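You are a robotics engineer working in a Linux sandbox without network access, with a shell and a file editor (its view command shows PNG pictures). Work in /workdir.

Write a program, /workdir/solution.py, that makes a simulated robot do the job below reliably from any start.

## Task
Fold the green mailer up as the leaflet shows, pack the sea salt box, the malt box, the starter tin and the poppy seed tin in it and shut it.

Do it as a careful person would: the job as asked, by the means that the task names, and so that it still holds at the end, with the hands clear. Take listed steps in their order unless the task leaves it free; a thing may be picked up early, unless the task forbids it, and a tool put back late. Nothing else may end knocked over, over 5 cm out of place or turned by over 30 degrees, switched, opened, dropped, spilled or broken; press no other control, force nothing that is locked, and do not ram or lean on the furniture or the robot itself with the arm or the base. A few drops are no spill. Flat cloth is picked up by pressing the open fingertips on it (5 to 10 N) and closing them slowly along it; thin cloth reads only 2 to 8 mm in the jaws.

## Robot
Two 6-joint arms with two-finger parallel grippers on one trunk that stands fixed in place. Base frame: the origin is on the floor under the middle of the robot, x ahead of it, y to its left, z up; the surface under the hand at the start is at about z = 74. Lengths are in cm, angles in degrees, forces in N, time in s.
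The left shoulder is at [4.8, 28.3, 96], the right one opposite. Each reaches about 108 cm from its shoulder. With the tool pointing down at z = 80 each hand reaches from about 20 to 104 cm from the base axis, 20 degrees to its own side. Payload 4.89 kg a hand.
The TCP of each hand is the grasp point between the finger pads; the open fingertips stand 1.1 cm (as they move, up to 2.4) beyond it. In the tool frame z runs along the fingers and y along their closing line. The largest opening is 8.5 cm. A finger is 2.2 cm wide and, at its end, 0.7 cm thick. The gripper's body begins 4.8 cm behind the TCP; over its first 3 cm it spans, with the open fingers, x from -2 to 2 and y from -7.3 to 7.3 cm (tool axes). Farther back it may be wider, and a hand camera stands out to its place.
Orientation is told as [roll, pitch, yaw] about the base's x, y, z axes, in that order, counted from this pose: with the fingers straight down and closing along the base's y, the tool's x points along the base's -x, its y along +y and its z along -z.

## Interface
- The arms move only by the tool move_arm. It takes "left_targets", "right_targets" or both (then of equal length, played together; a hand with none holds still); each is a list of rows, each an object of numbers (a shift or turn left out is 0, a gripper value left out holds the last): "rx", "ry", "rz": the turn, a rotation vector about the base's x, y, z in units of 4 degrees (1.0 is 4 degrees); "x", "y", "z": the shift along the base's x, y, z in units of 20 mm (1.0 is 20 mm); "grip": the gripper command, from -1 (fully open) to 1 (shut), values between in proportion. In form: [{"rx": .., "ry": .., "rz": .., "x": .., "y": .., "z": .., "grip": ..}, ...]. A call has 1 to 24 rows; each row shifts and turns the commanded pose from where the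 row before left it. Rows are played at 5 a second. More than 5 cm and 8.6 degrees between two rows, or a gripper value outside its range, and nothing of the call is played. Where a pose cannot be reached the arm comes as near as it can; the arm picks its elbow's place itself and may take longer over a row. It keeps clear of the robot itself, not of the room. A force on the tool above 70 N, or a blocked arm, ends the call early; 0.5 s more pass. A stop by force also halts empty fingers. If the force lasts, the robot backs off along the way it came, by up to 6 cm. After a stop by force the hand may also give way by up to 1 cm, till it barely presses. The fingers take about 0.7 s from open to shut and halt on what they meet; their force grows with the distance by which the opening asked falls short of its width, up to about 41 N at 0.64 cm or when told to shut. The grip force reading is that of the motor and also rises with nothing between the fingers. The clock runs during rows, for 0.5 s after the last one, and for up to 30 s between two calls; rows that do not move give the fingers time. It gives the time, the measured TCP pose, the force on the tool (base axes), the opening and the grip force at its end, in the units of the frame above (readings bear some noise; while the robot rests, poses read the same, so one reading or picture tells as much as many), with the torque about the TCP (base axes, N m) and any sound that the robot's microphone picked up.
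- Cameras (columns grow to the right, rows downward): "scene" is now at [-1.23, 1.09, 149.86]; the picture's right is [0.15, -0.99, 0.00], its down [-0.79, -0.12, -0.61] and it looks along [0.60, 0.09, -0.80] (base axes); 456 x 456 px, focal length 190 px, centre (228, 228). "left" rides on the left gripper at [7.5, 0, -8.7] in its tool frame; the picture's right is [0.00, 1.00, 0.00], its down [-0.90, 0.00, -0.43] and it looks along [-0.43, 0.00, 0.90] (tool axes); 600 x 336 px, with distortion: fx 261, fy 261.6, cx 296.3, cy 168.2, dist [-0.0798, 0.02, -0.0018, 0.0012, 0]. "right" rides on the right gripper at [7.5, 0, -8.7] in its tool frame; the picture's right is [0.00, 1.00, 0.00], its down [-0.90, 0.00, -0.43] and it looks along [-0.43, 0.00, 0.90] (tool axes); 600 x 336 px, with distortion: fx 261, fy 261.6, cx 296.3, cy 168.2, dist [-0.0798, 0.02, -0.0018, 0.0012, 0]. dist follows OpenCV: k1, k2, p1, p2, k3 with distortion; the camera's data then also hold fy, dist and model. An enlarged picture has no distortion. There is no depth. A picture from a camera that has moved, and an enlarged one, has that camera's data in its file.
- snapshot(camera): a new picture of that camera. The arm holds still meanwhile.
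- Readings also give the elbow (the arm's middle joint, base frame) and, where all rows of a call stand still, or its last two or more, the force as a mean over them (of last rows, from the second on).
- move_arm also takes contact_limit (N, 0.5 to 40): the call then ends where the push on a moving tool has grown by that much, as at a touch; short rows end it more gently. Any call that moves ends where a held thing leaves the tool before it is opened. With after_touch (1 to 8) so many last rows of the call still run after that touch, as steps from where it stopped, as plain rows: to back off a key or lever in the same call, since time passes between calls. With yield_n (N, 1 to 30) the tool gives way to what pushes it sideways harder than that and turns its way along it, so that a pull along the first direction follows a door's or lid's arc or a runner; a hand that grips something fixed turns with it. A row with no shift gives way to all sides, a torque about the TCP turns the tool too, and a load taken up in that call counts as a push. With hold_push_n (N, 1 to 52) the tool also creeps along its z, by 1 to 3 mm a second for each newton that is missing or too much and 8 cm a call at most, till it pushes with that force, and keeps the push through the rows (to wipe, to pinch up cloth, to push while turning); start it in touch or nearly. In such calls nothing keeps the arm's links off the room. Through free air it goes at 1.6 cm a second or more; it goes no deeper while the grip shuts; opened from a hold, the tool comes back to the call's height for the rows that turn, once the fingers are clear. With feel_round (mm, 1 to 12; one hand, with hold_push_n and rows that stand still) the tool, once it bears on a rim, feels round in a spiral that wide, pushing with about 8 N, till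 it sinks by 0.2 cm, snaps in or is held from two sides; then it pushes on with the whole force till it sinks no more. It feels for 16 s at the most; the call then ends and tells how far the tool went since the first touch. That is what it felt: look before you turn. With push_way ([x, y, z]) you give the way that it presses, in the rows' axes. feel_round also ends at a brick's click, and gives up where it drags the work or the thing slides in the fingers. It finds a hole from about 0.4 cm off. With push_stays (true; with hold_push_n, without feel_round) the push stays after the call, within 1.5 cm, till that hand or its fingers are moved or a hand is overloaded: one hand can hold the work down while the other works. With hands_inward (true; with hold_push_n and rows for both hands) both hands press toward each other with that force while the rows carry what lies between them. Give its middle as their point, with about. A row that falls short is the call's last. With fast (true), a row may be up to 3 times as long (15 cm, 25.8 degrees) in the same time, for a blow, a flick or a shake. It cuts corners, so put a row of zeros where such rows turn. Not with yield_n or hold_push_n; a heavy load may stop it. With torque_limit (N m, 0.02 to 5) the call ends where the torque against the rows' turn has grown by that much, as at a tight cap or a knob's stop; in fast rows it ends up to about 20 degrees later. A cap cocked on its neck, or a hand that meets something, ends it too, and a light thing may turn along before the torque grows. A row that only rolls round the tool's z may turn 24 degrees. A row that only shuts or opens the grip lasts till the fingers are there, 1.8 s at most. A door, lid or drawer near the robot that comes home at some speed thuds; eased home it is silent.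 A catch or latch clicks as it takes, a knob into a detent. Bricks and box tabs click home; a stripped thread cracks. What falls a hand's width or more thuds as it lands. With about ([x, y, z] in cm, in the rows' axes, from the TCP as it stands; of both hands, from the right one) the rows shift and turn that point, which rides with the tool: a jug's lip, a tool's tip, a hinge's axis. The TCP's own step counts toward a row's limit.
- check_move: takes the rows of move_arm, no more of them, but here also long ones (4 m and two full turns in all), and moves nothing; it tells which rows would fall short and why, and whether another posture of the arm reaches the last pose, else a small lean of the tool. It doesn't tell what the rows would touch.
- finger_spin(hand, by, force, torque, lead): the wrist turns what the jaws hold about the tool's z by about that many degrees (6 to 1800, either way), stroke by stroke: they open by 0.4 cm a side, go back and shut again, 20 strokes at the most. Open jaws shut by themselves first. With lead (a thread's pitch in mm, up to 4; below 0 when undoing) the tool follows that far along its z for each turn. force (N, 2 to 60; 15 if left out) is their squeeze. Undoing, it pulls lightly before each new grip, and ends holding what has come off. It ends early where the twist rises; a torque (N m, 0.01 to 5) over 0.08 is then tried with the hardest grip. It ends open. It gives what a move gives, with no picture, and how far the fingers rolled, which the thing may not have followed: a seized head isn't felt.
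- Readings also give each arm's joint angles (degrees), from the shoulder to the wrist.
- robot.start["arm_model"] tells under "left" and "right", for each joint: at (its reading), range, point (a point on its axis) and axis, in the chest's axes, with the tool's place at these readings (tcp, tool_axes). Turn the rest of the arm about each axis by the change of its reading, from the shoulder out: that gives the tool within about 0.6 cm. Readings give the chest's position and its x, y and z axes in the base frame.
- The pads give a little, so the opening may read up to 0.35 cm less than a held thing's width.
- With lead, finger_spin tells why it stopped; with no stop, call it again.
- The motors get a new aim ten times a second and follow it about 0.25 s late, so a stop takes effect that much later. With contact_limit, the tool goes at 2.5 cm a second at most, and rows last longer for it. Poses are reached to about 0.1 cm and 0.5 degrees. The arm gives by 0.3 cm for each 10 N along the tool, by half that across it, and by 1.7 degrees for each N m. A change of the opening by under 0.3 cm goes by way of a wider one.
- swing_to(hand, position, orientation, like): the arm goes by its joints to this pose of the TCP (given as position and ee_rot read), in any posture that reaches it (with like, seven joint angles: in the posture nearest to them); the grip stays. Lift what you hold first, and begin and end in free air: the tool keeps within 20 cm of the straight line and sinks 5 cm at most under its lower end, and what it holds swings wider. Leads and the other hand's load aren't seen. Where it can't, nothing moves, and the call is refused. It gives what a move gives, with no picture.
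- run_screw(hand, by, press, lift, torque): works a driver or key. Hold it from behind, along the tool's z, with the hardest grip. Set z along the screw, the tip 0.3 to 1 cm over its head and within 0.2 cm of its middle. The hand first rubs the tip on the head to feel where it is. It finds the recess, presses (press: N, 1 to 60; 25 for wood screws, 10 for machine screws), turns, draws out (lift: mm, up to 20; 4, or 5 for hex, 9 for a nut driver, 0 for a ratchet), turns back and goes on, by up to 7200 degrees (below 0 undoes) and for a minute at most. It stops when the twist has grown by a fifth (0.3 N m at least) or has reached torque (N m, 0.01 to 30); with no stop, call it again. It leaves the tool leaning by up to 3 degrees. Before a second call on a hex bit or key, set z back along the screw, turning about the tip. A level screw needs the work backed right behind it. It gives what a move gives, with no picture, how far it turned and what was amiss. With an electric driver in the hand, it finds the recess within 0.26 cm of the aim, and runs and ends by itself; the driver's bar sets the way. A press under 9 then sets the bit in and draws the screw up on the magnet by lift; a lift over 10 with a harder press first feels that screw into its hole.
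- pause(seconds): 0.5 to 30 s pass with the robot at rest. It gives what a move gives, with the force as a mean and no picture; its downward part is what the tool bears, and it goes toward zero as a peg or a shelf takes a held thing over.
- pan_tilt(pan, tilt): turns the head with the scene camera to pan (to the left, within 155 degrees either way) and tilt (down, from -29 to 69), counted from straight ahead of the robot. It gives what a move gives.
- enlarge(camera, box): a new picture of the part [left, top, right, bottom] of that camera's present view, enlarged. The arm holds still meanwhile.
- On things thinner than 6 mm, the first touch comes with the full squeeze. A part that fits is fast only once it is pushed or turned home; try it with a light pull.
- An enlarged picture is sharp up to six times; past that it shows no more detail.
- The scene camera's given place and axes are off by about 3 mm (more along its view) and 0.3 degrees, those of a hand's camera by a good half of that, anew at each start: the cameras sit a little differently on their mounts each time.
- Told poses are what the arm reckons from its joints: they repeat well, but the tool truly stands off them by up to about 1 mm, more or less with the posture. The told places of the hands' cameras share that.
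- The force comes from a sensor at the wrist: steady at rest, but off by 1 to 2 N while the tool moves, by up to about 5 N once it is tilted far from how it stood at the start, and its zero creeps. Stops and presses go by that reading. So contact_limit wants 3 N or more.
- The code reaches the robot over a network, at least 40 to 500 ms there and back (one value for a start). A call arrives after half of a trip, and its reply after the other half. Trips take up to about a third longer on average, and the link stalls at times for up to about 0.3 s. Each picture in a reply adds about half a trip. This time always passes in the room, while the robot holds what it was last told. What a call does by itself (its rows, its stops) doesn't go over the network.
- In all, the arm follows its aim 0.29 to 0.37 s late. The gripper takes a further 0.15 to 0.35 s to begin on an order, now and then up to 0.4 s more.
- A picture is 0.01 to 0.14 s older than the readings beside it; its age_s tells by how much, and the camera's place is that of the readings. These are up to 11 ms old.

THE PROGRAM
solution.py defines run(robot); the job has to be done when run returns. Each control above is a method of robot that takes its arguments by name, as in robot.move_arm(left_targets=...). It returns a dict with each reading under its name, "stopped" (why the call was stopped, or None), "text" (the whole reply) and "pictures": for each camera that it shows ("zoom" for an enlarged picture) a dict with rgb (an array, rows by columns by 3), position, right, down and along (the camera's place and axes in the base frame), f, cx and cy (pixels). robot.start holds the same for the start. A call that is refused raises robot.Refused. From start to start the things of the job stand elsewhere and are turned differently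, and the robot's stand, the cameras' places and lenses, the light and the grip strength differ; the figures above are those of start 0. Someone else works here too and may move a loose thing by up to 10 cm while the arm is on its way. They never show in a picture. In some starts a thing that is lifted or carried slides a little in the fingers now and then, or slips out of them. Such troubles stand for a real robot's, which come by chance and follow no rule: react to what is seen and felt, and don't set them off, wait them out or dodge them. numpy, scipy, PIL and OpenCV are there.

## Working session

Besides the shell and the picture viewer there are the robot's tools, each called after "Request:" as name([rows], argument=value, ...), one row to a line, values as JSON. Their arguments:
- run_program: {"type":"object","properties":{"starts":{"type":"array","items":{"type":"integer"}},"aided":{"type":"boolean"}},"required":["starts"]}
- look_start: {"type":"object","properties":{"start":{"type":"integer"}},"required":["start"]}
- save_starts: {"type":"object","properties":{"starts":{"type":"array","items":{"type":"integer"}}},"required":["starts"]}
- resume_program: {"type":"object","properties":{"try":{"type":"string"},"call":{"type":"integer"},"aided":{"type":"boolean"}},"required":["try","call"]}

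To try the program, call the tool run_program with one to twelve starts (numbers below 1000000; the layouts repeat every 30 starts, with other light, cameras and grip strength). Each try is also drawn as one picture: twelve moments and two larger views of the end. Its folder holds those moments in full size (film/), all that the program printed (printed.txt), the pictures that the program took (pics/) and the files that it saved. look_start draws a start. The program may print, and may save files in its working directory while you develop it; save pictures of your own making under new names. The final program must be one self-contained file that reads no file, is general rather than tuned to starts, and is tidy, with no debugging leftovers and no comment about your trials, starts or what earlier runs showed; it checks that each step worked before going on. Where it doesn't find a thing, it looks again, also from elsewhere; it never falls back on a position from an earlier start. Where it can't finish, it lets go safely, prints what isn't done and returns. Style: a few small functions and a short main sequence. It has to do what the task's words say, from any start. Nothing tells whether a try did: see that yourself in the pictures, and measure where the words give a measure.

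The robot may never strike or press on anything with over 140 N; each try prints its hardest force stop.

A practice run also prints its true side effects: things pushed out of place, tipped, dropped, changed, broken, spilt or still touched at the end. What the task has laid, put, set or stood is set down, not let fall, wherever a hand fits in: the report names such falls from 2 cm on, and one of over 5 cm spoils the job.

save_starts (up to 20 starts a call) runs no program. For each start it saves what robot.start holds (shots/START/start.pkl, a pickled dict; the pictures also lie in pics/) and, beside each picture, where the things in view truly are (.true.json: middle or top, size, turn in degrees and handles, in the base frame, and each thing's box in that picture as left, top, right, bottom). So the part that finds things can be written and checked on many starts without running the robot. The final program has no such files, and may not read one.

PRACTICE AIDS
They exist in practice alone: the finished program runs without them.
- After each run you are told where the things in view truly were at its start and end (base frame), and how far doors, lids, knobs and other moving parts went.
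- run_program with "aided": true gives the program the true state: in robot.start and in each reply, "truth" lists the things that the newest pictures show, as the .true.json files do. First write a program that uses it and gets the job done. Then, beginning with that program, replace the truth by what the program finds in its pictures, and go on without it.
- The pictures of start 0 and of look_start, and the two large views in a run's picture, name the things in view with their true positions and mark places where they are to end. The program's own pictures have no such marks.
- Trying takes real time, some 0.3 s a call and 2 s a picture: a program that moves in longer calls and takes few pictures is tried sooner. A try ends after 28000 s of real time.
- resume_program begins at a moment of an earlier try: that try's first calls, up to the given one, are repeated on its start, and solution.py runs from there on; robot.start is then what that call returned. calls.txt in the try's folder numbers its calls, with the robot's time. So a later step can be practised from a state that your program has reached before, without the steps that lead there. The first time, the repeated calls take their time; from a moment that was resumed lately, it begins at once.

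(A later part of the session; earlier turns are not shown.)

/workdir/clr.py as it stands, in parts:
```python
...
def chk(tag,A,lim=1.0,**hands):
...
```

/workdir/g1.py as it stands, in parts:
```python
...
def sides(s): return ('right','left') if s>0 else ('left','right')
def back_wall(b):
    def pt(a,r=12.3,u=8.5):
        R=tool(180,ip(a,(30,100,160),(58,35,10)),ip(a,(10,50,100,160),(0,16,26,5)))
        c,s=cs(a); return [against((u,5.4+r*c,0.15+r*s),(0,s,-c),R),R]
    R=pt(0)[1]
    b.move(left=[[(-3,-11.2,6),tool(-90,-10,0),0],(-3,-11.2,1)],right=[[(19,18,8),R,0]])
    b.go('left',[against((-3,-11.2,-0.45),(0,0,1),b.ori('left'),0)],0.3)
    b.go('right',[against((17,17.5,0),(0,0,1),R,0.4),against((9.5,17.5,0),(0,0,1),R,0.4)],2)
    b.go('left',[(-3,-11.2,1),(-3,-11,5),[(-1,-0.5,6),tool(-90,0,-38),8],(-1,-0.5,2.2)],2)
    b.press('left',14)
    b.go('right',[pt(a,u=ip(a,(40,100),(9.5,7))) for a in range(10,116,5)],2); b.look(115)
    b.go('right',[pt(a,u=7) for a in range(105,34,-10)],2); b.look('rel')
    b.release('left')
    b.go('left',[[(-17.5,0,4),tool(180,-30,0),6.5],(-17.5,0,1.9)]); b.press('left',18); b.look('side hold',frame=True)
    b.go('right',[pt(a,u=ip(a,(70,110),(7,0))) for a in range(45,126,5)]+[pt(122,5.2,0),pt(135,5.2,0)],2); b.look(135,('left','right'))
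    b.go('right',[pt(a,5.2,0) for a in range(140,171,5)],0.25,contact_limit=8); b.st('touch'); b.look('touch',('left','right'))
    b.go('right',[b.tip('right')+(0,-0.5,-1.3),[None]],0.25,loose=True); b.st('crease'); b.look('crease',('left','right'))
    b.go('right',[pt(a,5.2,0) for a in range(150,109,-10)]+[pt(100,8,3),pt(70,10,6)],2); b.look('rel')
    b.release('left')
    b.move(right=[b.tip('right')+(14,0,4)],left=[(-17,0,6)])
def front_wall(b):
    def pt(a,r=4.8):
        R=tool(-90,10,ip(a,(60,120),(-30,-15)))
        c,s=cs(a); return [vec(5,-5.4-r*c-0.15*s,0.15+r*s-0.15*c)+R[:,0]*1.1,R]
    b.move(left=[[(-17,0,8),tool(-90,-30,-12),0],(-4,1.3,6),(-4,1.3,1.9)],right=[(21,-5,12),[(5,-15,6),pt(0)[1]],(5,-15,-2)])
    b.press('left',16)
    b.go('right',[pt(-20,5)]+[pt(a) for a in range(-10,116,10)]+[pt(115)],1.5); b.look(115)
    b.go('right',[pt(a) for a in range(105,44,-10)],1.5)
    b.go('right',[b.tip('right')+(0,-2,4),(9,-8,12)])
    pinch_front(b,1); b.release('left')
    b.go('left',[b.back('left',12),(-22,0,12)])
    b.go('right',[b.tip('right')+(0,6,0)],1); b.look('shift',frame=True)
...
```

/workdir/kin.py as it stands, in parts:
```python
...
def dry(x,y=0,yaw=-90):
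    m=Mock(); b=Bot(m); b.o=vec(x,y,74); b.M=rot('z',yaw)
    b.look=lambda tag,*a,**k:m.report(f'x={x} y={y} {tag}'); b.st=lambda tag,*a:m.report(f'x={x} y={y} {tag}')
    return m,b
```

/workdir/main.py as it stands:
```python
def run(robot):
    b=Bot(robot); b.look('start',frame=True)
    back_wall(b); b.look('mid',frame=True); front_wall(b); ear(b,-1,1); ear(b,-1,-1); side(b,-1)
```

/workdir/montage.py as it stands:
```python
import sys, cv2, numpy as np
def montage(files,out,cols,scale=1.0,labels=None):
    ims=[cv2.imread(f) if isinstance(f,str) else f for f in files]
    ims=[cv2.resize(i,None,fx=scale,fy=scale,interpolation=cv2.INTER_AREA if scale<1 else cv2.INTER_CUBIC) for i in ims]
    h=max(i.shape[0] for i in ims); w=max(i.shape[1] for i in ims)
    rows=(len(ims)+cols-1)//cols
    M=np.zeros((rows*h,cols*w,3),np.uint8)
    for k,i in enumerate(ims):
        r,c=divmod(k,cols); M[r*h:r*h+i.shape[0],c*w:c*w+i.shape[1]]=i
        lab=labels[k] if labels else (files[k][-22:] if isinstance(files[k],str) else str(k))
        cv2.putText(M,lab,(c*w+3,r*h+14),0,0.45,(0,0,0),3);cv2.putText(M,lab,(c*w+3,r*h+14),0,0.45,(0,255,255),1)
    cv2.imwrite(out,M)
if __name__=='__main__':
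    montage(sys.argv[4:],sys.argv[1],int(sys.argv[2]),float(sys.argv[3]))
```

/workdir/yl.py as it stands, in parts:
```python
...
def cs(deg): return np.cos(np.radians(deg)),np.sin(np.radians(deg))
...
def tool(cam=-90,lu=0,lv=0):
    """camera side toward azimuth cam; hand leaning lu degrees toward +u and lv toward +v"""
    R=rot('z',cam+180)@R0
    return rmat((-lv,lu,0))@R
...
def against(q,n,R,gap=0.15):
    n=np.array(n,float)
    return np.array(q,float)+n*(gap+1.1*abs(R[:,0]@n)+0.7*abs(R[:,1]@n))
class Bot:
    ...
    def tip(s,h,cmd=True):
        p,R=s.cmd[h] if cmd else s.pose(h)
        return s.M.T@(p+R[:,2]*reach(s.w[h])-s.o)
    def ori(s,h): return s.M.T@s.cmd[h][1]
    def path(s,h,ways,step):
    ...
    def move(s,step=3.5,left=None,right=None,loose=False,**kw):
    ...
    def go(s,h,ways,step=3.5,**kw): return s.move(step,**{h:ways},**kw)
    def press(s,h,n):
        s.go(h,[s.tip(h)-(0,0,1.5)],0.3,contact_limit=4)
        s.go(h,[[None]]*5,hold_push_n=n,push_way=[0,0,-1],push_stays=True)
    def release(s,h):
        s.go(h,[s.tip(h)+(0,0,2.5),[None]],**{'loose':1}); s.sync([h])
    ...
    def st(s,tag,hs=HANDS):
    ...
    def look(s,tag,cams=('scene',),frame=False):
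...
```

```bash
cd /workdir && cat clr.py && cat kin.py
```

```text
import numpy as np, cv2
from yl import *
def mir(P): return [(-u,v) for u,v in P]
def sym(P): return P+mir(P)[::-1]
PAN={'base':(None,None,None,sym([(9.33,-5.4),(9.33,5.4)])),
 'FW':('base',(0,-5.4),(-1,0),sym([(9.1,-5.4),(9.1,-11.5)])),
 'BW':('base',(0,5.4),(1,0),sym([(9.1,5.4),(9.1,11.5)])),
 'LID':('BW',(0,11.5),(1,0),sym([(8.2,11.5),(8.2,21.95)])),
 'TF':('LID',(0,21.95),(1,0),sym([(7.7,21.95),(7.7,25.5),(7.1,26.9),(5.7,27.5)]))}
for s,k in ((1,'R'),(-1,'L')):
    f=(lambda P:P) if s>0 else mir
    ear=[(9,5.7),(14,5.7),(14,9.8),(11.7,11.2),(9,11.3)]
    PAN[k+'BE']=('BW',(9*s,0),(0,-s),f(ear)); PAN[k+'FE']=('FW',(9*s,0),(0,-s),f([(u,-v) for u,v in ear]))
    PAN[k+'LW']=('LID',(8.2*s,0),(0,-s),f([(8.2,11.8),(9,11.85),(10,12.2),(11,13),(12,14.1),(13.4,16.2),(13.4,19.7),(8.2,21.4)]))
    PAN[k+'OW']=('base',(9.33*s,0),(0,-s),f([(9.33,-5.55),(15.42,-5.55),(15.42,5.55),(9.33,5.55)]))
    PAN[k+'WT']=(k+'OW',(15.42*s,0),(0,-s),f([(15.42,-5.55),(16.1,-5.55),(16.1,5.55),(15.42,5.55)]))
    PAN[k+'IW']=(k+'WT',(16.1*s,0),(0,-s),f([(16.1,-5.1),(22.2,-4.85),(22.2,4.85),(16.1,5.1)]))
def samples(P,s=0.3):
    P=np.array(P,np.float32); out=[]
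    for a,b in zip(P,np.roll(P,-1,0)): out+=list(np.linspace(a,b,int(np.linalg.norm(b-a)/0.15)+2))
    for u in np.arange(P[:,0].min(),P[:,0].max(),s):
        for v in np.arange(P[:,1].min(),P[:,1].max(),s):
            if cv2.pointPolygonTest(P,(float(u),float(v)),False)>0: out.append((u,v))
    return np.c_[np.array(out),np.full(len(out),0.15)]
PTS={k:samples(v[3]) for k,v in PAN.items()}
def frames(A):
    T={}
    for k,(par,p,ax,_) in PAN.items():
        if par is None: T[k]=(np.eye(3),np.zeros(3)); continue
        R=rot((*ax,0),A.get(k,0)); p=vec(*p,0.15); Q,t=T[par]; T[k]=(Q@R,Q@(p-R@p)+t)
    return T
def parts(w):
    e=2.39-reach(w); B=[]; h=w/2
    for s in (1,-1):
        def add(n,x,y0,y1,d0,d1): B.append((n,vec(-x,min(s*y0,s*y1),-d1),vec(x,max(s*y0,s*y1),-d0)))
        add('pad'+'+-'[s<0],1.1,h,h+0.7,0,0.6); add('fing'+'+-'[s<0],1.1,h,h+1.25,0.6,4)
        for d in np.arange(3.8,10.5,0.5):
            add('link'+'+-'[s<0],1.6 if d<6 else 1.9,np.interp(d,(4,7.2-e),(h,min(h,1.5))) if d<7.2-e else 0,np.interp(d+0.25,(4.2,8.7-e),(2.6+h,6.1+h/4.25)),d,d+0.5)
    B+=[('block',vec(-5,-1.8,-14.4+e),vec(-3,1.8,-10.4+e)),('cam',vec(6,-1.3,-13.6+e),vec(9.3,1.3,-10.1+e)),('stalk',vec(3,-0.6,-15+e),vec(8,0.6,-12.5+e))]
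    return B,[('body',3.7,10.5-e,21-e),('wrist',5,21-e,33-e)]
def dist(P,pose):
    q,R,w=pose; L=(P-q)@R; B,C=parts(w); out={}
    for n,lo,hi in B:
        d=np.maximum(lo-L,L-hi); v=(np.linalg.norm(np.maximum(d,0),axis=1)+np.minimum(d.max(1),0)).min(); out[n]=min(out.get(n,99),v)
    for n,r,d0,d1 in C:
        d=np.c_[np.hypot(L[:,0],L[:,1])-r,np.maximum(L[:,2]+d0,-d1-L[:,2])]; out[n]=(np.linalg.norm(np.maximum(d,0),axis=1)+np.minimum(d.max(1),0)).min()
    return out
def hull(pose):
    q,R,w=pose; B,C=parts(w); P=[]
    for n,lo,hi in B: P+=[(n,(x,y,z)) for x in (lo[0],hi[0]) for y in (lo[1],hi[1]) for z in (lo[2],hi[2])]
    for n,r,d0,d1 in C: P+=[(n,(r*cs(a)[0],r*cs(a)[1],-d)) for a in range(0,360,30) for d in np.linspace(d0,d1,5)]
    return [n for n,_ in P],np.array([p for _,p in P])@R.T+q
def chk(tag,A,lim=1.0,**hands):
    T=frames(A); o=[]; hands={h:(np.array(p[0],float),p[1],p[2] if len(p)>2 and p[2] else 0) for h,p in hands.items()}
    for h,pose in hands.items():
        for k,(R,t) in T.items():
            d=dist(PTS[k]@R.T+t,pose); near=sorted((v-0.15,n) for n,v in d.items() if v-0.15<lim)
            tips=[x for x in near if x[1][:3] in('pad','fin')][:1]; rest=[x for x in near if x[1][:3] not in('pad','fin')][:1]
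            o+=[f"{h}.{n}~{k} {v:.1f}" for v,n in tips+rest]
        n,P=hull(pose); z=[(p[2],m) for m,p in zip(n,P) if m[:3] not in('pad','fin')]
        if min(z)[0]<2.3: o.append(f"{h}.{min(z)[1]} z={min(z)[0]:.1f}")
    if len(hands)==2:
        a,b=hands.values(); d=dist(hull(a)[1],b); m=min(d,key=d.get)
        if d[m]<4: o.append(f"hands {m} {d[m]:.1f}")
    print(tag,'|',', '.join(o))
import pickle,numpy as np
from yl import *
S=pickle.load(open('/workdir/shots/13/start.pkl','rb'))
class Arm:
    def __init__(s,h,S=S):
        m=S['arm_model'][h]; I=[0,1,3,4,5,6]
        s.at=np.array(m['at'])[I]; s.rng=np.array(m['range'])[I]; s.pt=np.array(m['point'])[I]+(0,0,96); s.ax=np.array(m['axis'])[I]
        s.p=np.array(m['tcp'])+(0,0,96); s.R=np.array(m['tool_axes']).T; s.q=s.at.copy()
    def fk(s,q):
        R=np.eye(3); t=np.zeros(3); P=[]; A=[]
        for p,a,d in zip(s.pt,s.ax,q-s.at):
            P.append(R@p+t); A.append(R@a); r=rot(a,d); t=R@(p-r@p)+t; R=R@r
        return R@s.p+t,R@s.R,np.array(P),np.array(A)
    def ik(s,p,R):
        q=s.q.copy()
        for i in range(60):
            x,Q,P,A=s.fk(q); e=np.r_[p-x,np.radians(rvec(R@Q.T))*30]
            if np.linalg.norm(e)<0.01: break
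            J=np.c_[np.cross(A,x-P),A*30].T
            d=np.degrees(J.T@np.linalg.solve(J@J.T+0.5*np.eye(6),e)); q=np.clip(q+d*min(1,10/abs(d).max()),*s.rng.T)
        s.q=q; s.P=P
        return np.linalg.norm(e)
class Mock:
    """dry run: kinematics only"""
    class Refused(Exception): pass
    def __init__(s):
        s.arm={h:Arm(h) for h in HANDS}; s.cmd={h:(a.p.copy(),a.R.copy()) for h,a in s.arm.items()}; s.w={h:8.5 for h in HANDS}; s.log={h:[] for h in HANDS}; s.start=s.reply(); s.hook=None
    def reply(s):
        r={'stopped':None,'text':'','clock':0}
        for h,(p,R) in s.cmd.items(): r.update({h+'_position':p,h+'_ee_rot':Rot.from_matrix(R@R0.T).as_euler('xyz',degrees=True),h+'_width':s.w[h],h+'_wrist_force':[0,0,0]})
        return r
    def move_arm(s,**kw):
        n=len(kw.get('left_targets') or kw.get('right_targets'))
        for i in range(n):
            for h in HANDS:
                if h+'_targets' not in kw: continue
                r=kw[h+'_targets'][i]; p,R=s.cmd[h]; d=2*vec(*[r.get(k,0) for k in 'xyz']); w=4*vec(*[r.get('r'+k,0) for k in 'xyz'])
                assert np.linalg.norm(d)<=5 and np.linalg.norm(w)<=8.6,(d,w)
                if 'contact_limit' in kw: d=d*0.5
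                s.cmd[h]=(p+d,rmat(w)@R)
                if 'grip' in r: s.w[h]=(1-r['grip'])*4.25
                e=s.arm[h].ik(*s.cmd[h]); s.log[h].append((e,*s.arm[h].q))
            if s.hook: s.hook()
        r=s.reply()
        if 'contact_limit' in kw: r['stopped']='as much as was asked'
        return r
    def pause(s,**kw): return s.reply()
    def report(s,tag):
        o=[]
        for h in HANDS:
            L=np.array(s.log[h]); s.log[h]=[]
            if not len(L): continue
            q=L[:,1:]; rng=s.arm[h].rng; w=[]
            if L[:,0].max()>0.1: w.append(f'ERR {L[:,0].max():.1f}')
            if q[:,2].min()<30: w.append(f'elbow {q[:,2].min():.0f}')
            if abs(q[:,4]).min()<25 or abs(q[:,4]).max()>155: w.append(f'j5 {q[:,4].min():.0f}..{q[:,4].max():.0f}')
            for j in (0,1,3,5):
                if (q[:,j]-rng[j,0]).min()<10 or (rng[j,1]-q[:,j]).min()<10: w.append(f'j{j} {q[:,j].min():.0f}..{q[:,j].max():.0f}')
            if w: o.append(h+': '+' '.join(w))
        if o: print(tag,o)
def dry(x,y=0,yaw=-90):
    m=Mock(); b=Bot(m); b.o=vec(x,y,74); b.M=rot('z',yaw)
    b.look=lambda tag,*a,**k:m.report(f'x={x} y={y} {tag}'); b.st=lambda tag,*a:m.report(f'x={x} y={y} {tag}')
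    return m,b
```

```bash
cd /workdir && python3 montage.py v/m.png 2 1 runs/025_start13/pics/034_zoom.png runs/025_start13/pics/045_zoom.png runs/025_start13/pics/047_zoom.png runs/025_start13/pics/054_zoom.png && cat runs/025_start13/calls.txt | tail -30
```

```text
13 21.8 s enlarge
14 23.4 s move_arm
15 24.9 s move_arm
16 26.5 s move_arm
17 27.8 s move_arm
18 29.3 s move_arm
19 29.6 s enlarge
20 31.4 s move_arm
21 33.0 s move_arm
22 34.5 s move_arm
23 35.6 s move_arm
24 37.4 s move_arm
25 37.7 s snapshot
26 38.1 s enlarge
27 41.7 s move_arm
28 43.6 s move_arm
29 46.1 s move_arm
30 50.4 s move_arm
31 52.2 s move_arm
32 55.2 s move_arm
33 60.5 s move_arm
34 60.8 s enlarge
35 65.1 s move_arm
36 65.4 s enlarge
37 66.8 s move_arm
38 71.4 s move_arm
39 73.3 s move_arm
40 75.2 s move_arm
41 75.5 s enlarge
42 81.3 s move_arm
```

View /workdir/v/m.png

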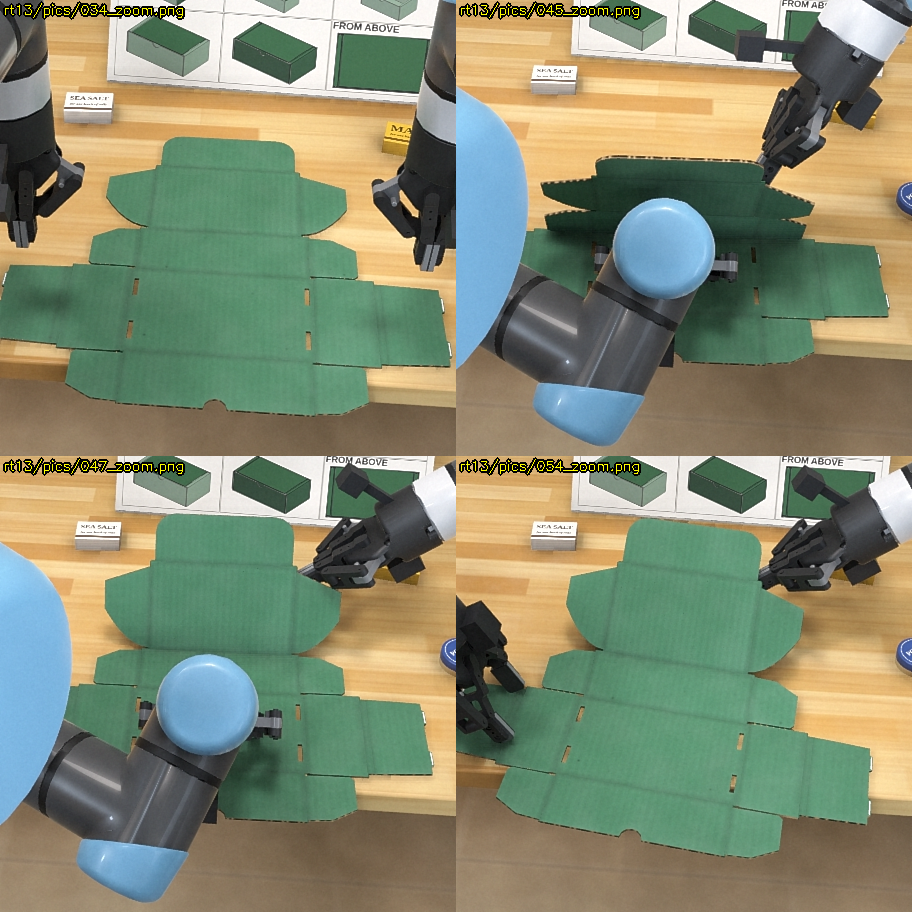

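```bash
cd /workdir && cat > v/t1.py <<'E'
import sys; sys.path.insert(0,'/workdir')
from clr import *
ip=np.interp
def pt(a,r=12.3,u=8.5):
    R=tool(180,ip(a,(30,100,160),(58,35,10)),ip(a,(10,50,100,160),(0,16,26,5)))
    c,s=cs(a); return [against((u,5.4+r*c,0.15+r*s),(0,s,-c),R),R]
for u in (7,9.5,11):
  for a in (15,35,50,60,75,90,105,115):
    chk(f'u{u} a{a}',{'BW':a},r=pt(a,u=u))
  for a in (50,40): chk(f'u{u} a{a} rest',{'BW':60},r=pt(a,u=u))
E
python3 v/t1.py
```

```text
u7 a15 | r.fing-~LID -0.7, r.fing-~RLW -0.7, r.link+~RLW -0.4
u7 a35 | r.fing-~LID -0.8, r.link+~LID 0.8, r.fing-~RLW -0.8, r.link+~RLW -0.4
u7 a50 | r.fing-~LID -0.7, r.link+~LID 0.6, r.fing-~RLW -0.8, r.link-~RLW -0.4
u7 a60 | r.fing-~LID -0.6, r.link-~LID 0.4, r.fing-~RLW -0.6, r.link-~RLW -0.4
u7 a75 | r.fing-~LID -0.4, r.link-~LID 0.2, r.link-~TF 0.7, r.fing-~RLW -0.3, r.link-~RLW -0.4
u7 a90 | r.fing-~LID -0.2, r.link-~LID 0.3, r.link-~TF 0.6, r.fing-~RLW -0.2, r.link-~RLW -0.3
u7 a105 | r.fing-~LID -0.0, r.fing-~RLW -0.0, r.link-~RLW 0.6
u7 a115 | r.pad-~LID 0.0, r.fing-~RLW 0.0
u7 a50 rest | r.link-~LID 0.9, r.link-~RLW -0.4
u7 a40 rest | r.link-~RLW -0.4
u9.5 a15 | r.pad-~LID 0.6, r.fing-~RLW -0.7, r.link+~RLW -0.4
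u9.5 a35 | r.pad-~LID 0.6, r.fing-~RLW -0.8, r.link-~RLW -0.4
u9.5 a50 | r.pad-~LID 0.6, r.fing-~RLW -0.8, r.link-~RLW -0.4
u9.5 a60 | r.pad-~LID 0.5, r.fing-~RLW -0.7, r.link-~RLW -0.4
u9.5 a75 | r.pad-~LID 0.5, r.fing-~RLW -0.4, r.link-~RLW -0.3
u9.5 a90 | r.pad-~LID 0.5, r.fing-~RLW -0.2, r.link-~RLW 0.4
u9.5 a105 | r.pad-~LID 0.7, r.fing-~RLW -0.0
u9.5 a115 | r.pad-~LID 0.7, r.pad-~RLW 0.0
u9.5 a50 rest | r.link-~RLW -0.2
u9.5 a40 rest | r.link-~RLW 0.3
u11 a15 | r.fing-~RLW -0.7, r.link+~RLW 0.7
u11 a35 | r.fing-~RLW -0.8, r.link+~RLW 0.3
u11 a50 | r.fing-~RLW -0.8, r.link-~RLW 0.3
u11 a60 | r.fing-~RLW -0.6, r.link-~RLW 0.5
u11 a75 | r.fing-~RLW -0.4, r.link-~RLW 0.7
u11 a90 | r.fing-~RLW -0.2
u11 a105 | r.fing-~RLW -0.0
u11 a115 | r.pad-~RLW 0.0
u11 a50 rest | r.link-~RLW 0.1
u11 a40 rest | 
```

```bash
cd /workdir && cat > v/t1.py <<'E'
import sys; sys.path.insert(0,'/workdir')
from clr import *
ip=np.interp
def pt(a,r=12.3,u=8.5):
    R=tool(180,ip(a,(30,80,110,160),(58,52,25,10)),ip(a,(10,50,100,160),(0,16,26,5)))
    c,s=cs(a); return [against((u,5.4+r*c,0.15+r*s),(0,s,-c),R),R]
for a in (15,35,50,60,75,85,95,105,115,125):
    u=ip(a,(85,100,118),(11.5,7,0))
    chk(f'u{u} a{a}',{'BW':a+2},1.5,r=pt(a,u=u))
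for a in (55,50,45,40): chk(f'a{a} rest',{'BW':60},1.5,r=pt(a,u=11.5))
E
python3 v/t1.py
```

```text
u11.5 a15 | r.fing-~RLW -0.7, r.link+~RLW 0.8
u11.5 a35 | r.fing-~RLW -0.6, r.link+~RLW 0.6
u11.5 a50 | r.fing-~RLW -0.4, r.link-~RLW 0.7
u11.5 a60 | r.fing-~RLW -0.1, r.link-~RLW 0.9
u11.5 a75 | r.fing-~RLW 0.0, r.link-~RLW 1.2
u11.5 a85 | r.fing-~RLW 0.1, r.link-~RLW 1.4
u8.5 a95 | r.fing-~LID 0.7, r.fing-~RLW 0.3, r.link-~RLW 0.6
u5.055555555555555 a105 | r.fing-~LID 0.4, r.link-~LID 1.2, r.link-~TF 1.5, r.link-~RLW 1.2
u1.166666666666667 a115 | r.pad-~LID 0.4
u0.0 a125 | r.pad-~LID 0.5
a55 rest | r.fing-~RLW 0.4, r.link-~RLW 0.7
a50 rest | r.link-~RLW 0.5
a45 rest | r.link-~RLW 1.1
a40 rest | 
```

```bash
cd /workdir && python3 - <<'E'
s=open('g1.py').read()
a=s.index('def back_wall'); e=s.index('def front_wall')
new='''def back_wall(b):
    def pt(a,r=12.3,u=None):
        R=tool(180,ip(a,(30,80,110,160),(58,52,25,10)),ip(a,(10,50,100,160),(0,16,26,5)))
        if u is None: u=ip(a,(85,100,118),(11.5,7,0))
        c,s=cs(a); return [against((u,5.4+r*c,0.15+r*s),(0,s,-c),R),R]
    R=pt(0)[1]
    b.move(left=[[(-3,-11.2,6),tool(-90,-10,0),0],(-3,-11.2,1)],right=[[(19,18,8),R,0]])
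    b.go('left',[against((-3,-11.2,-0.45),(0,0,1),b.ori('left'),0)],0.3)
    b.go('right',[against((17,17.5,0),(0,0,1),R,0.4),against((11,17.5,0),(0,0,1),R,0.4)],2)
    b.go('left',[(-3,-11.2,1),(-3,-11,5),[(-1,-0.5,6),tool(-90,0,-38),8],(-1,-0.5,2.2)],2)
    b.press('left',14)
    b.go('right',[pt(a,u=ip(a,(85,100),(11.5,7))) for a in range(10,116,5)],2); b.look(115)
    b.go('right',[pt(a) for a in range(95,44,-10)],2); b.go('right',[b.tip('right')+(5,0,1)]); b.look('rel')
    b.release('left')
    b.go('left',[[(-17.5,0,4),tool(180,-30,0),6.5],(-17.5,0,1.9)]); b.press('left',18); b.look('side hold',frame=True)
    b.go('right',[pt(a) for a in range(45,126,5)]+[pt(122,5.2,0),pt(135,5.2,0)],2); b.look(135,('left','right'))
    b.go('right',[pt(a,5.2,0) for a in range(140,171,5)],0.25,contact_limit=8); b.st('touch'); b.look('touch',('left','right'))
    b.go('right',[b.tip('right')+(0,-0.5,-1.3),[None]],0.25,loose=True); b.st('crease'); b.look('crease',('left','right'))
    b.go('right',[pt(a,5.2,0) for a in range(150,109,-10)]+[pt(105),pt(95),pt(85),pt(70)],2); b.look('rel')
    b.release('left')
    b.move(right=[b.tip('right')+(10,0,4)],left=[(-17,0,6)])
'''
open('g1.py','w').write(s[:a]+new+s[e:])
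E
sh mk.sh yl.py g1.py main.py; cat mk.sh
```

```text
#!/bin/sh
cat "$@" > solution.py
```

Request:
resume_program(try="runs/017_start13", call=24, aided=true)

```text
start 13: the program ran to its end; ended at 138 s after 47 calls; force stops 0; side effects: kit box front is still touched; kit box left back ear is still touched; picture: runs/026_start13/film.png
truly, at the start (base frame, cm): green mailer middle [73.3, -0.8, 74.1], turned -92.0 degrees; sea salt box middle [98.5, 17.3, 74.9], turned -87.0 degrees; green mailer inside top [73.7, -0.8, 74.3], turned -92.0 degrees; malt box middle [95.3, -21.2, 74.9], turned -102.0 degrees; starter tin middle [73.9, 34.3, 74.9], turned 20.0 degrees; poppy seed tin middle [79.3, -27.0, 74.9], turned -51.0 degrees; green mailer right inner wall middle [72.7, -19.9, 74.1], turned to 0.0 degrees (shut 90.0, open 0.0); green mailer right wall top middle [72.8, -16.6, 74.1], turned to 0.0 degrees (shut 90.0, open 0.0); green mailer right front ear middle [64.6, -11.9, 74.1], turned to -0.0 degrees (shut 90.0, open 0.0); green mailer right outer wall middle [72.9, -13.2, 74.1], turned to -0.0 degrees (shut 90.0, open 0.0); green mailer right back ear middle [81.2, -12.5, 74.1], turned to 0.0 degrees (shut 90.0, open 0.0); green mailer left front ear middle [65.3, 10.8, 74.1], turned to -0.0 degrees (shut 90.0, open 0.0); green mailer front wall middle [64.8, -0.6, 74.1], turned to 0.0 degrees (shut 90.0, open 0.0); green mailer left wall top middle [73.7, 14.9, 74.1], turned to 0.0 degrees (shut 90.0, open 0.0); green mailer left inner wall middle [73.8, 18.3, 74.1], turned to 0.0 degrees (shut 90.0, open 0.0); green mailer left outer wall middle [73.6, 11.6, 74.1], turned to -0.0 degrees (shut 90.0, open 0.0)
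truly, at the end (base frame, cm): green mailer middle [72.8, -1.2, 74.1], turned -96.0 degrees; sea salt box middle [98.5, 17.3, 74.9], turned -87.0 degrees; green mailer inside top [73.2, -1.3, 74.3], turned -96.0 degrees; starter tin middle [73.9, 34.3, 74.9], turned 20.0 degrees; poppy seed tin middle [79.3, -27.0, 74.9], turned -51.0 degrees; green mailer left back ear middle [82.2, 9.0, 75.4], turned to 22.4 degrees (shut 90.0, open 0.0); green mailer front wall middle [67.7, -0.7, 77.2], turned to 94.0 degrees (shut 90.0, open 0.0); green mailer right front ear middle [66.4, -12.0, 77.1], turned to 0.0 degrees (shut 90.0, open 0.0); green mailer left wall top middle [74.5, 14.5, 74.2], turned to -0.5 degrees (shut 90.0, open 0.0); green mailer left lid wing middle [90.6, 7.3, 75.4], turned to 0.0 degrees (shut 90.0, open 0.0); green mailer left outer wall middle [74.2, 11.1, 74.2], turned to 0.3 degrees (shut 90.0, open 0.0); green mailer left inner wall middle [74.9, 17.8, 74.2], turned to 0.5 degrees (shut 90.0, open 0.0); green mailer right outer wall middle [71.5, -13.6, 74.2], turned to 0.1 degrees (shut 90.0, open 0.0); green mailer right wall top middle [71.1, -16.9, 74.2], turned to -0.1 degrees (shut 90.0, open 0.0); green mailer left front ear middle [68.9, 10.6, 77.1], turned to 1.2 degrees (shut 90.0, open 0.0); green mailer back wall middle [81.2, -2.2, 74.5], turned to 6.8 degrees (shut 90.0, open 0.0)
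truly, parts that move: green mailer right inner wall turns from 90 (shut) to 0 (open) degrees: 0 at the start, 0 to 0.1 on the way, 0.1 at the end; green mailer right wall top turns from 90 (shut) to 0 (open) degrees: 0 at the start, -0.1 to 0 on the way, -0.1 at the end; green mailer right front ear turns from 90 (shut) to 0 (open) degrees: -0 at the start, -0 to -0 on the way, 0 at the end; green mailer right outer wall turns from 90 (shut) to 0 (open) degrees: -0 at the start, -0 to 0.1 on the way, 0.1 at the end; green mailer right back ear turns from 90 (shut) to 0 (open) degrees: 0 at the start, 0 to 0 on the way, 0 at the end; green mailer left front ear turns from 90 (shut) to 0 (open) degrees: -0 at the start, -0 to 1.4 on the way, 1.2 at the end; green mailer front wall turns from 90 (shut) to 0 (open) degrees: 0 at the start, -2.8 to 109.2 on the way, 94 at the end; green mailer left wall top turns from 90 (shut) to 0 (open) degrees: 0 at the start, -0.5 to 0 on the way, -0.5 at the end
  LOOK start: [67.3, 0.0, 74.2] yaw -90.0 tilt 0  
  LOOK 115: [-0.2 -0.2  0.1] yaw -90.0 tilt 0  BW=20
  LOOK rel: [-0.2 -0.2  0.1] yaw -90.0 tilt 0  BW=20 RLW=44
  LOOK side hold: [67.1, 0.2, 74.2] yaw -90.0 tilt 0  RLW=44
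  LOOK 135: [0.  0.  0.2] yaw -90.0 tilt 0  BW=20
touch t=89.7 | l: [-17.26 0.38 0.76] F[0.5 0.5 17.7] w6.7 | r: [0.04 0.32 1.47] F[0.4 -0.6 -1.7] w0.0
  LOOK touch: [0.  0.  0.2] yaw -90.0 tilt 0  BW=20
crease t=92.8 | l: [-17.26 0.37 0.76] F[0.6 0.6 17.2] w6.7 | r: [0.01 -0.02 0.44] F[-0.1 0.9 5.2] w0.0
  LOOK crease: [0.  0.  0.1] yaw -90.0 tilt 0  BW=20
  LOOK rel: [0.  0.  0.2] yaw -90.0 tilt 0  RLW=44
  LOOK mid: [67.1, 0.2, 74.2] yaw -90.0 tilt 0  BW=20 RLW=44
  LOOK 115: [0.1 0.3 0.1] yaw -88.0 tilt 0  BW=20 FW=109
pinch t=128.9 | l: [-3.97 1.44 0.65] F[0.4 -0.1 16.6] w0.0 | r: [4.41 -5.29 3.63] F[-2.6 1.0 -1.6] w0.3
  LOOK shift: [73.2, -0.1, 74.2] yaw -90.0 tilt 0  BW=23 FW=90
SHORT clock: 138.1
left_position: [83.09, 13.03, 78.3]
left_ee_rot: [-44.8, 8.3, -3.0]
left_wrist_force: [11.7, 21.5, 7.8]
left_moment: [-0.08, -0.19, 0.4]
left_width: 0.0
left_gripper_force: 30.6
left_joint angles: [-1.0, 59.9, 0.0, 60.7, 108.4, 45.9, -5.5]
left_elbow: [42.79, 41.9, 117.29]
right_position: [67.3, -5.64, 79.86]
right_ee_rot: [1.6, -19.4, 88.3]
right_wrist_force: [-15.1, -16.6, 2.7]
right_moment: [0.06, 0.57, -0.63]
right_width: 0.51
right_gripper_force: 37.0
right_joint angles: [13.2, 40.4, 0.0, 91.7, 135.7, 70.9, -74.7]
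right_elbow: [32.69, -34.99, 128.28]
left joints allow a turn about the tool's z of: [170.0, -180.0]
chest position: [-0.04, 0.0, 96.0]
chest axes: [[1.0, 0.0, 0.0004], [0.0, 1.0, 0.0], [-0.0004, 0.0, 1.0]]
head pan, tilt: [4.2, 40.9]
```

```bash
cd /workdir
cat > v/t1.py <<'E'
import sys; sys.path.insert(0,'/workdir')
from clr import *
from kin import *
ip=np.interp
def pt(a,r=18.6,u=5.5):
    R=tool(ip(a,(10,90),(-90,0)),ip(a,(20,90,120,160),(52,35,15,10)),ip(a,(20,90,120,160),(0,10,15,5)))
    c,s=cs(a); return [against((u,5.4+r*c,0.15+r*s),(0,s,-c),R),R]
for a in (8,15,25,35,50,60,75,85,95,105,115,125):
    for da in (0,3,6):
        chk(f'a{a}+{da}',{'BW':a+da},1.5,r=pt(a))
for a in (55,50,45,40): chk(f'a{a} rest',{'BW':60},1.5,r=pt(a))
for r in (15,12,9,5.2): chk(f'r{r}',{'BW':122},1.5,r=pt(122,r,0))
for x in (64,68,72):
  for y in (-6,6):
    m,b=dry(x,y); b.go('right',[pt(a) for a in range(5,125,5)]+[pt(122,5.2,0),pt(160,5.2,0)]); b.look('x')
E
python3 v/t1.py
```

```text
a8+0 | r.fing-~LID 0.9, r.link-~LID 1.3, r.fing-~TF -0.8, r.link-~TF 1.3, r.fing-~RLW 1.4, r.link-~RLW 1.4, r.link- z=2.2
a8+3 | r.fing+~LID 1.0, r.link-~LID 0.9, r.fing+~TF -0.7, r.link+~TF 0.6, r.link-~RLW 1.3, r.link- z=2.2
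a8+6 | r.fing+~LID 1.2, r.link+~LID 0.8, r.fing+~TF -0.6, r.link+~TF -0.0, r.link+~RLW 1.3, r.link- z=2.2
a15+0 | r.pad+~LID 0.9, r.link-~LID 1.5, r.fing-~TF -0.8, r.link-~TF 1.1
a15+3 | r.fing+~LID 1.1, r.link-~LID 1.2, r.fing+~TF -0.8, r.link+~TF 0.5
a15+6 | r.fing+~LID 1.4, r.link+~LID 1.1, r.fing+~TF -0.5, r.link+~TF -0.1
a25+0 | r.pad+~LID 0.9, r.fing-~TF -0.7, r.link-~TF 1.0
a25+3 | r.fing+~LID 1.1, r.fing+~TF -0.8, r.link+~TF 0.4
a25+6 | r.fing+~TF -0.4, r.link+~TF -0.2
a35+0 | r.pad+~LID 0.9, r.fing+~TF -0.7, r.link-~TF 0.8
a35+3 | r.fing+~LID 1.2, r.fing+~TF -0.8, r.link+~TF 0.2
a35+6 | r.fing+~TF -0.2, r.link+~TF -0.4
a50+0 | r.pad+~LID 1.0, r.fing+~TF -0.8, r.link+~TF 0.4
a50+3 | r.fing+~LID 1.4, r.fing+~TF -0.7, r.link+~TF -0.0
a50+6 | r.fing+~TF 0.2, r.link+~TF -0.4
a60+0 | r.pad+~LID 1.1, r.fing+~TF -0.8, r.link+~TF 0.3
a60+3 | r.pad+~LID 1.5, r.fing+~TF -0.3, r.link+~TF -0.0
a60+6 | r.fing+~TF 0.7, r.link+~TF -0.3
a75+0 | r.pad+~LID 1.3, r.fing+~TF -0.7, r.link+~TF 0.3
a75+3 | r.fing+~TF 0.3, r.link+~TF 0.3
a75+6 | r.fing+~TF 1.3, r.link+~TF 0.4
a85+0 | r.pad+~LID 1.4, r.fing+~TF -0.4, r.link+~TF 0.5
a85+3 | r.fing+~TF 0.5, r.link+~TF 0.6
a85+6 | r.fing+~TF 1.5, r.link+~TF 1.1
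a95+0 | r.pad+~LID 1.5, r.fing+~TF -0.3, r.link+~TF 0.7
a95+3 | r.fing+~TF 0.6, r.link+~TF 1.0
a95+6 | 
a105+0 | r.fing+~TF -0.2, r.link+~TF 1.1
a105+3 | r.fing+~TF 0.8
a105+6 | 
a115+0 | r.fing+~TF -0.1
a115+3 | r.fing+~TF 1.0
a115+6 | 
a125+0 | r.pad+~TF 0.0
a125+3 | r.pad+~TF 1.0
a125+6 | 
a55 rest | r.fing+~TF 0.1, r.link+~TF -0.3
a50 rest | r.link+~TF 0.0
a45 rest | r.link+~TF 0.6
a40 rest | r.link+~TF 1.2
r15 | r.pad+~LID 0.0, r.fing+~TF 0.3, r.link+~TF 1.3
r12 | r.pad+~LID 0.0, r.link+~LID 1.3, r.link+~TF 1.4
r9 | r.pad+~LID 0.0, r.link+~LID 1.3
r5.2 | r.pad+~BW 0.0, r.fing+~LID 0.1, r.link+~LID 1.3
x=72 y=-6 x ['right: elbow 25']
x=72 y=6 x ['right: ERR 4.9 elbow 2']
```

```bash
cd /workdir && python3 - <<'E'
s=open('g1.py').read()
a=s.index('def back_wall'); e=s.index('def front_wall')
new='''def back_wall(b):
    def pt(a,r=19.0,u=5.8):
        R=tool(ip(a,(10,90),(-90,0)),ip(a,(20,70,120,160),(54,48,15,10)),ip(a,(20,90,120,160),(0,12,15,5)))
        c,s=cs(a); return [against((u,5.4+r*c,0.15+r*s),(0,s,-c),R),R]
    R=pt(0)[1]
    b.move(left=[[(-3,-11.2,6),tool(-90,-10,0),0],(-3,-11.2,1)],right=[[(14,23.7,8),R,0],(11,23.7,2.4)])
    b.go('left',[against((-3,-11.2,-0.5),(0,0,1),b.ori('left'),0)],0.3); b.look('seesaw')
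    b.go('right',[(5.8,23.7,2.4)],2)
    b.go('left',[(-3,-11.2,1),(-3,-11,5),[(-1,-0.5,6),tool(-90,0,-38),8],(-1,-0.5,2.6)],2)
    b.press('left',14); b.look('held')
    b.go('right',[pt(a) for a in range(15,116,5)],2); b.look(115)
    b.go('right',[pt(a) for a in range(105,44,-10)],2); b.look('rel')
    b.release('left')
    b.go('left',[[(-17.5,0,4),tool(180,-30,0),6.5],(-17.5,0,1.9)]); b.press('left',18); b.look('side hold',frame=True)
    b.go('right',[pt(a,u=ip(a,(100,120),(5.8,0))) for a in range(45,126,5)]+[pt(122,5.2,0),pt(135,5.2,0)],2); b.look(135,('left','right'))
    b.go('right',[pt(a,5.2,0) for a in range(140,171,5)],0.25,contact_limit=8); b.st('touch'); b.look('touch',('left','right'))
    b.go('right',[b.tip('right')+(0,-0.5,-1.3),[None]],0.25,loose=True); b.st('crease'); b.look('crease',('left','right'))
    b.go('right',[pt(a,5.2,0) for a in range(150,119,-10)]+[pt(120,19,0),pt(100),pt(85),pt(70)],2); b.look('rel')
    b.release('left')
    b.move(right=[b.tip('right')+(10,0,4)],left=[(-17,0,6)])
'''
open('g1.py','w').write(s[:a]+new+s[e:])
E
cat > main.py <<'E'
def run(robot):
    b=Bot(robot); b.look('start',frame=True)
    back_wall(b); b.look('mid',frame=True)
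E
sh mk.sh yl.py g1.py main.py
```

```text
(no output)
```

Request:
resume_program(try="runs/017_start13", call=24, aided=true)

```text
start 13: the program ran to its end; ended at 99 s after 34 calls; force stops 0; side effects: none; picture: runs/027_start13/film.png
truly, at the start (base frame, cm): green mailer middle [73.3, -0.8, 74.1], turned -92.0 degrees; sea salt box middle [98.5, 17.3, 74.9], turned -87.0 degrees; green mailer inside top [73.7, -0.8, 74.3], turned -92.0 degrees; malt box middle [95.3, -21.2, 74.9], turned -102.0 degrees; starter tin middle [73.9, 34.3, 74.9], turned 20.0 degrees; poppy seed tin middle [79.3, -27.0, 74.9], turned -51.0 degrees; green mailer right inner wall middle [72.7, -19.9, 74.1], turned to 0.0 degrees (shut 90.0, open 0.0); green mailer right wall top middle [72.8, -16.6, 74.1], turned to 0.0 degrees (shut 90.0, open 0.0); green mailer right front ear middle [64.6, -11.9, 74.1], turned to -0.0 degrees (shut 90.0, open 0.0); green mailer right outer wall middle [72.9, -13.2, 74.1], turned to -0.0 degrees (shut 90.0, open 0.0); green mailer right back ear middle [81.2, -12.5, 74.1], turned to 0.0 degrees (shut 90.0, open 0.0); green mailer left front ear middle [65.3, 10.8, 74.1], turned to -0.0 degrees (shut 90.0, open 0.0); green mailer front wall middle [64.8, -0.6, 74.1], turned to 0.0 degrees (shut 90.0, open 0.0); green mailer left wall top middle [73.7, 14.9, 74.1], turned to 0.0 degrees (shut 90.0, open 0.0); green mailer left inner wall middle [73.8, 18.3, 74.1], turned to 0.0 degrees (shut 90.0, open 0.0); green mailer left outer wall middle [73.6, 11.6, 74.1], turned to -0.0 degrees (shut 90.0, open 0.0)
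truly, at the end (base frame, cm): green mailer middle [67.0, 0.3, 74.2], turned -88.0 degrees; sea salt box middle [98.5, 17.3, 74.9], turned -87.0 degrees; green mailer inside top [67.4, 0.3, 74.3], turned -88.0 degrees; malt box middle [95.3, -21.2, 74.9], turned -102.0 degrees; starter tin middle [73.9, 34.3, 74.9], turned 20.0 degrees; poppy seed tin middle [79.3, -27.0, 74.9], turned -51.0 degrees; green mailer left inner wall middle [66.3, 19.4, 74.2], turned to 0.6 degrees (shut 90.0, open 0.0); green mailer left wall top middle [66.4, 16.1, 74.2], turned to -0.6 degrees (shut 90.0, open 0.0); green mailer left outer wall middle [66.5, 12.7, 74.2], turned to -0.0 degrees (shut 90.0, open 0.0); green mailer left back ear middle [72.6, 11.9, 77.0], turned to -5.6 degrees (shut 90.0, open 0.0); green mailer left lid wing middle [73.4, 11.0, 85.4], turned to 0.0 degrees (shut 90.0, open 0.0); green mailer left front ear middle [58.3, 11.3, 74.2], turned to 0.1 degrees (shut 90.0, open 0.0); green mailer right lid wing middle [74.3, -9.9, 85.4], turned to 0.0 degrees (shut 90.0, open 0.0); green mailer tuck flap middle [74.7, 0.6, 93.3], turned to 1.3 degrees (shut 90.0, open 0.0); green mailer back wall middle [72.8, 0.5, 77.2], turned to 82.2 degrees (shut 90.0, open 0.0); green mailer lid middle [73.8, 0.6, 85.4], turned to 1.4 degrees (shut 90.0, open 0.0)
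truly, parts that move: green mailer right inner wall turns from 90 (shut) to 0 (open) degrees: 0 at the start, 0 to 0.1 on the way, 0.1 at the end; green mailer right wall top turns from 90 (shut) to 0 (open) degrees: 0 at the start, -0.1 to 0 on the way, -0.1 at the end; green mailer right front ear turns from 90 (shut) to 0 (open) degrees: -0 at the start, -0 to -0 on the way, 0 at the end; green mailer right outer wall turns from 90 (shut) to 0 (open) degrees: -0 at the start, -0 to 0.2 on the way, 0.2 at the end; green mailer right back ear turns from 90 (shut) to 0 (open) degrees: 0 at the start, -18.1 to 0 on the way, -5.6 at the end; green mailer left front ear turns from 90 (shut) to 0 (open) degrees: -0 at the start, -0 to 0.1 on the way, 0.1 at the end; green mailer front wall turns from 90 (shut) to 0 (open) degrees: 0 at the start, -2.8 to 2.1 on the way, 1.1 at the end; green mailer left wall top turns from 90 (shut) to 0 (open) degrees: 0 at the start, -0.6 to 0 on the way, -0.6 at the end
  LOOK start: [67.3, 0.0, 74.2] yaw -90.0 tilt 0  
  LOOK seesaw: [-0.  -0.3  2. ] yaw -90.0 tilt 14  FW=-3
  LOOK held: [-0.2 -0.1  0.1] yaw -89.0 tilt 0  BW=10 LID=8
  LOOK 115: [-0.3 -0.1  0.1] yaw -87.0 tilt 0  BW=110 LID=7 TF=2
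  LOOK rel: [-0.3 -0.1  0.1] yaw -87.0 tilt 0  BW=51
  LOOK side hold: [67.2, 0.3, 74.2] yaw -87.0 tilt 0  
  LOOK 135: [0.  0.  0.2] yaw -87.0 tilt 0  BW=133
touch t=85.4 | l: [-17.15 1.11 0.75] F[1.0 -1.8 18.3] w6.7 | r: [0.03 1.66 4.02] F[-0.1 1.1 1.2] w0.0
  LOOK touch: [-0.  -0.2  0.1] yaw -88.0 tilt 0  BW=138 LBE=-5 RBE=-5
crease t=88.7 | l: [-17.15 1.10 0.75] F[0.5 -1.3 17.8] w6.7 | r: [0.04 1.39 3.35] F[0.1 1.4 14.8] w0.0 ERR[0.00 0.23 0.64]
  LOOK crease: [-0.  -0.2  0.1] yaw -88.0 tilt 0  BW=145 LBE=-18 RBE=-18
  LOOK rel: [-0.  -0.2  0.2] yaw -88.0 tilt 0  LBE=-6 RBE=-6
  LOOK mid: [67.0, 0.3, 74.2] yaw -88.0 tilt 0  BW=82 LBE=-6
```

```bash
cd /workdir && tail -22 runs/027_start13/calls.txt && python3 - <<'E'
s=open('g1.py').read()
s=s.replace("""    b.go('right',[b.tip('right')+(0,-0.5,-1.3),[None]],0.25,loose=True)""","""    crease_back(b,pt)
def crease_back(b,pt):
    b.go('right',[b.tip('right')+(0,-0.8,-2.2),[None]],0.25,loose=True)""")
s=s.replace("""def back_wall(b):
    def pt(a,r=19.0,u=5.8):
        R=tool(ip(a,(10,90),(-90,0)),ip(a,(20,70,120,160),(54,48,15,10)),ip(a,(20,90,120,160),(0,12,15,5)))
        c,s=cs(a); return [against((u,5.4+r*c,0.15+r*s),(0,s,-c),R),R]
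""","""def bpt(a,r=19.0,u=5.8):
    R=tool(ip(a,(10,90),(-90,0)),ip(a,(20,70,120,160),(54,48,15,10)),ip(a,(20,90,120,160),(0,12,15,5)))
    c,s=cs(a); return [against((u,5.4+r*c,0.15+r*s),(0,s,-c),R),R]
def back_wall(b):
    pt=bpt
""")
open('g1.py','w').write(s)
E
```

```text
37 63.4 s move_arm
38 63.6 s enlarge
39 65.1 s move_arm
40 69.4 s move_arm
41 71.3 s move_arm
42 74.0 s move_arm
43 74.3 s enlarge
44 80.3 s move_arm
45 82.2 s move_arm
46 82.5 s snapshot
47 83.0 s snapshot
48 85.4 s move_arm
49 85.8 s snapshot
50 86.3 s snapshot
51 88.7 s move_arm
52 89.0 s snapshot
53 89.4 s snapshot
54 94.9 s move_arm
55 95.2 s enlarge
56 96.6 s move_arm
57 98.3 s move_arm
58 98.6 s enlarge
```

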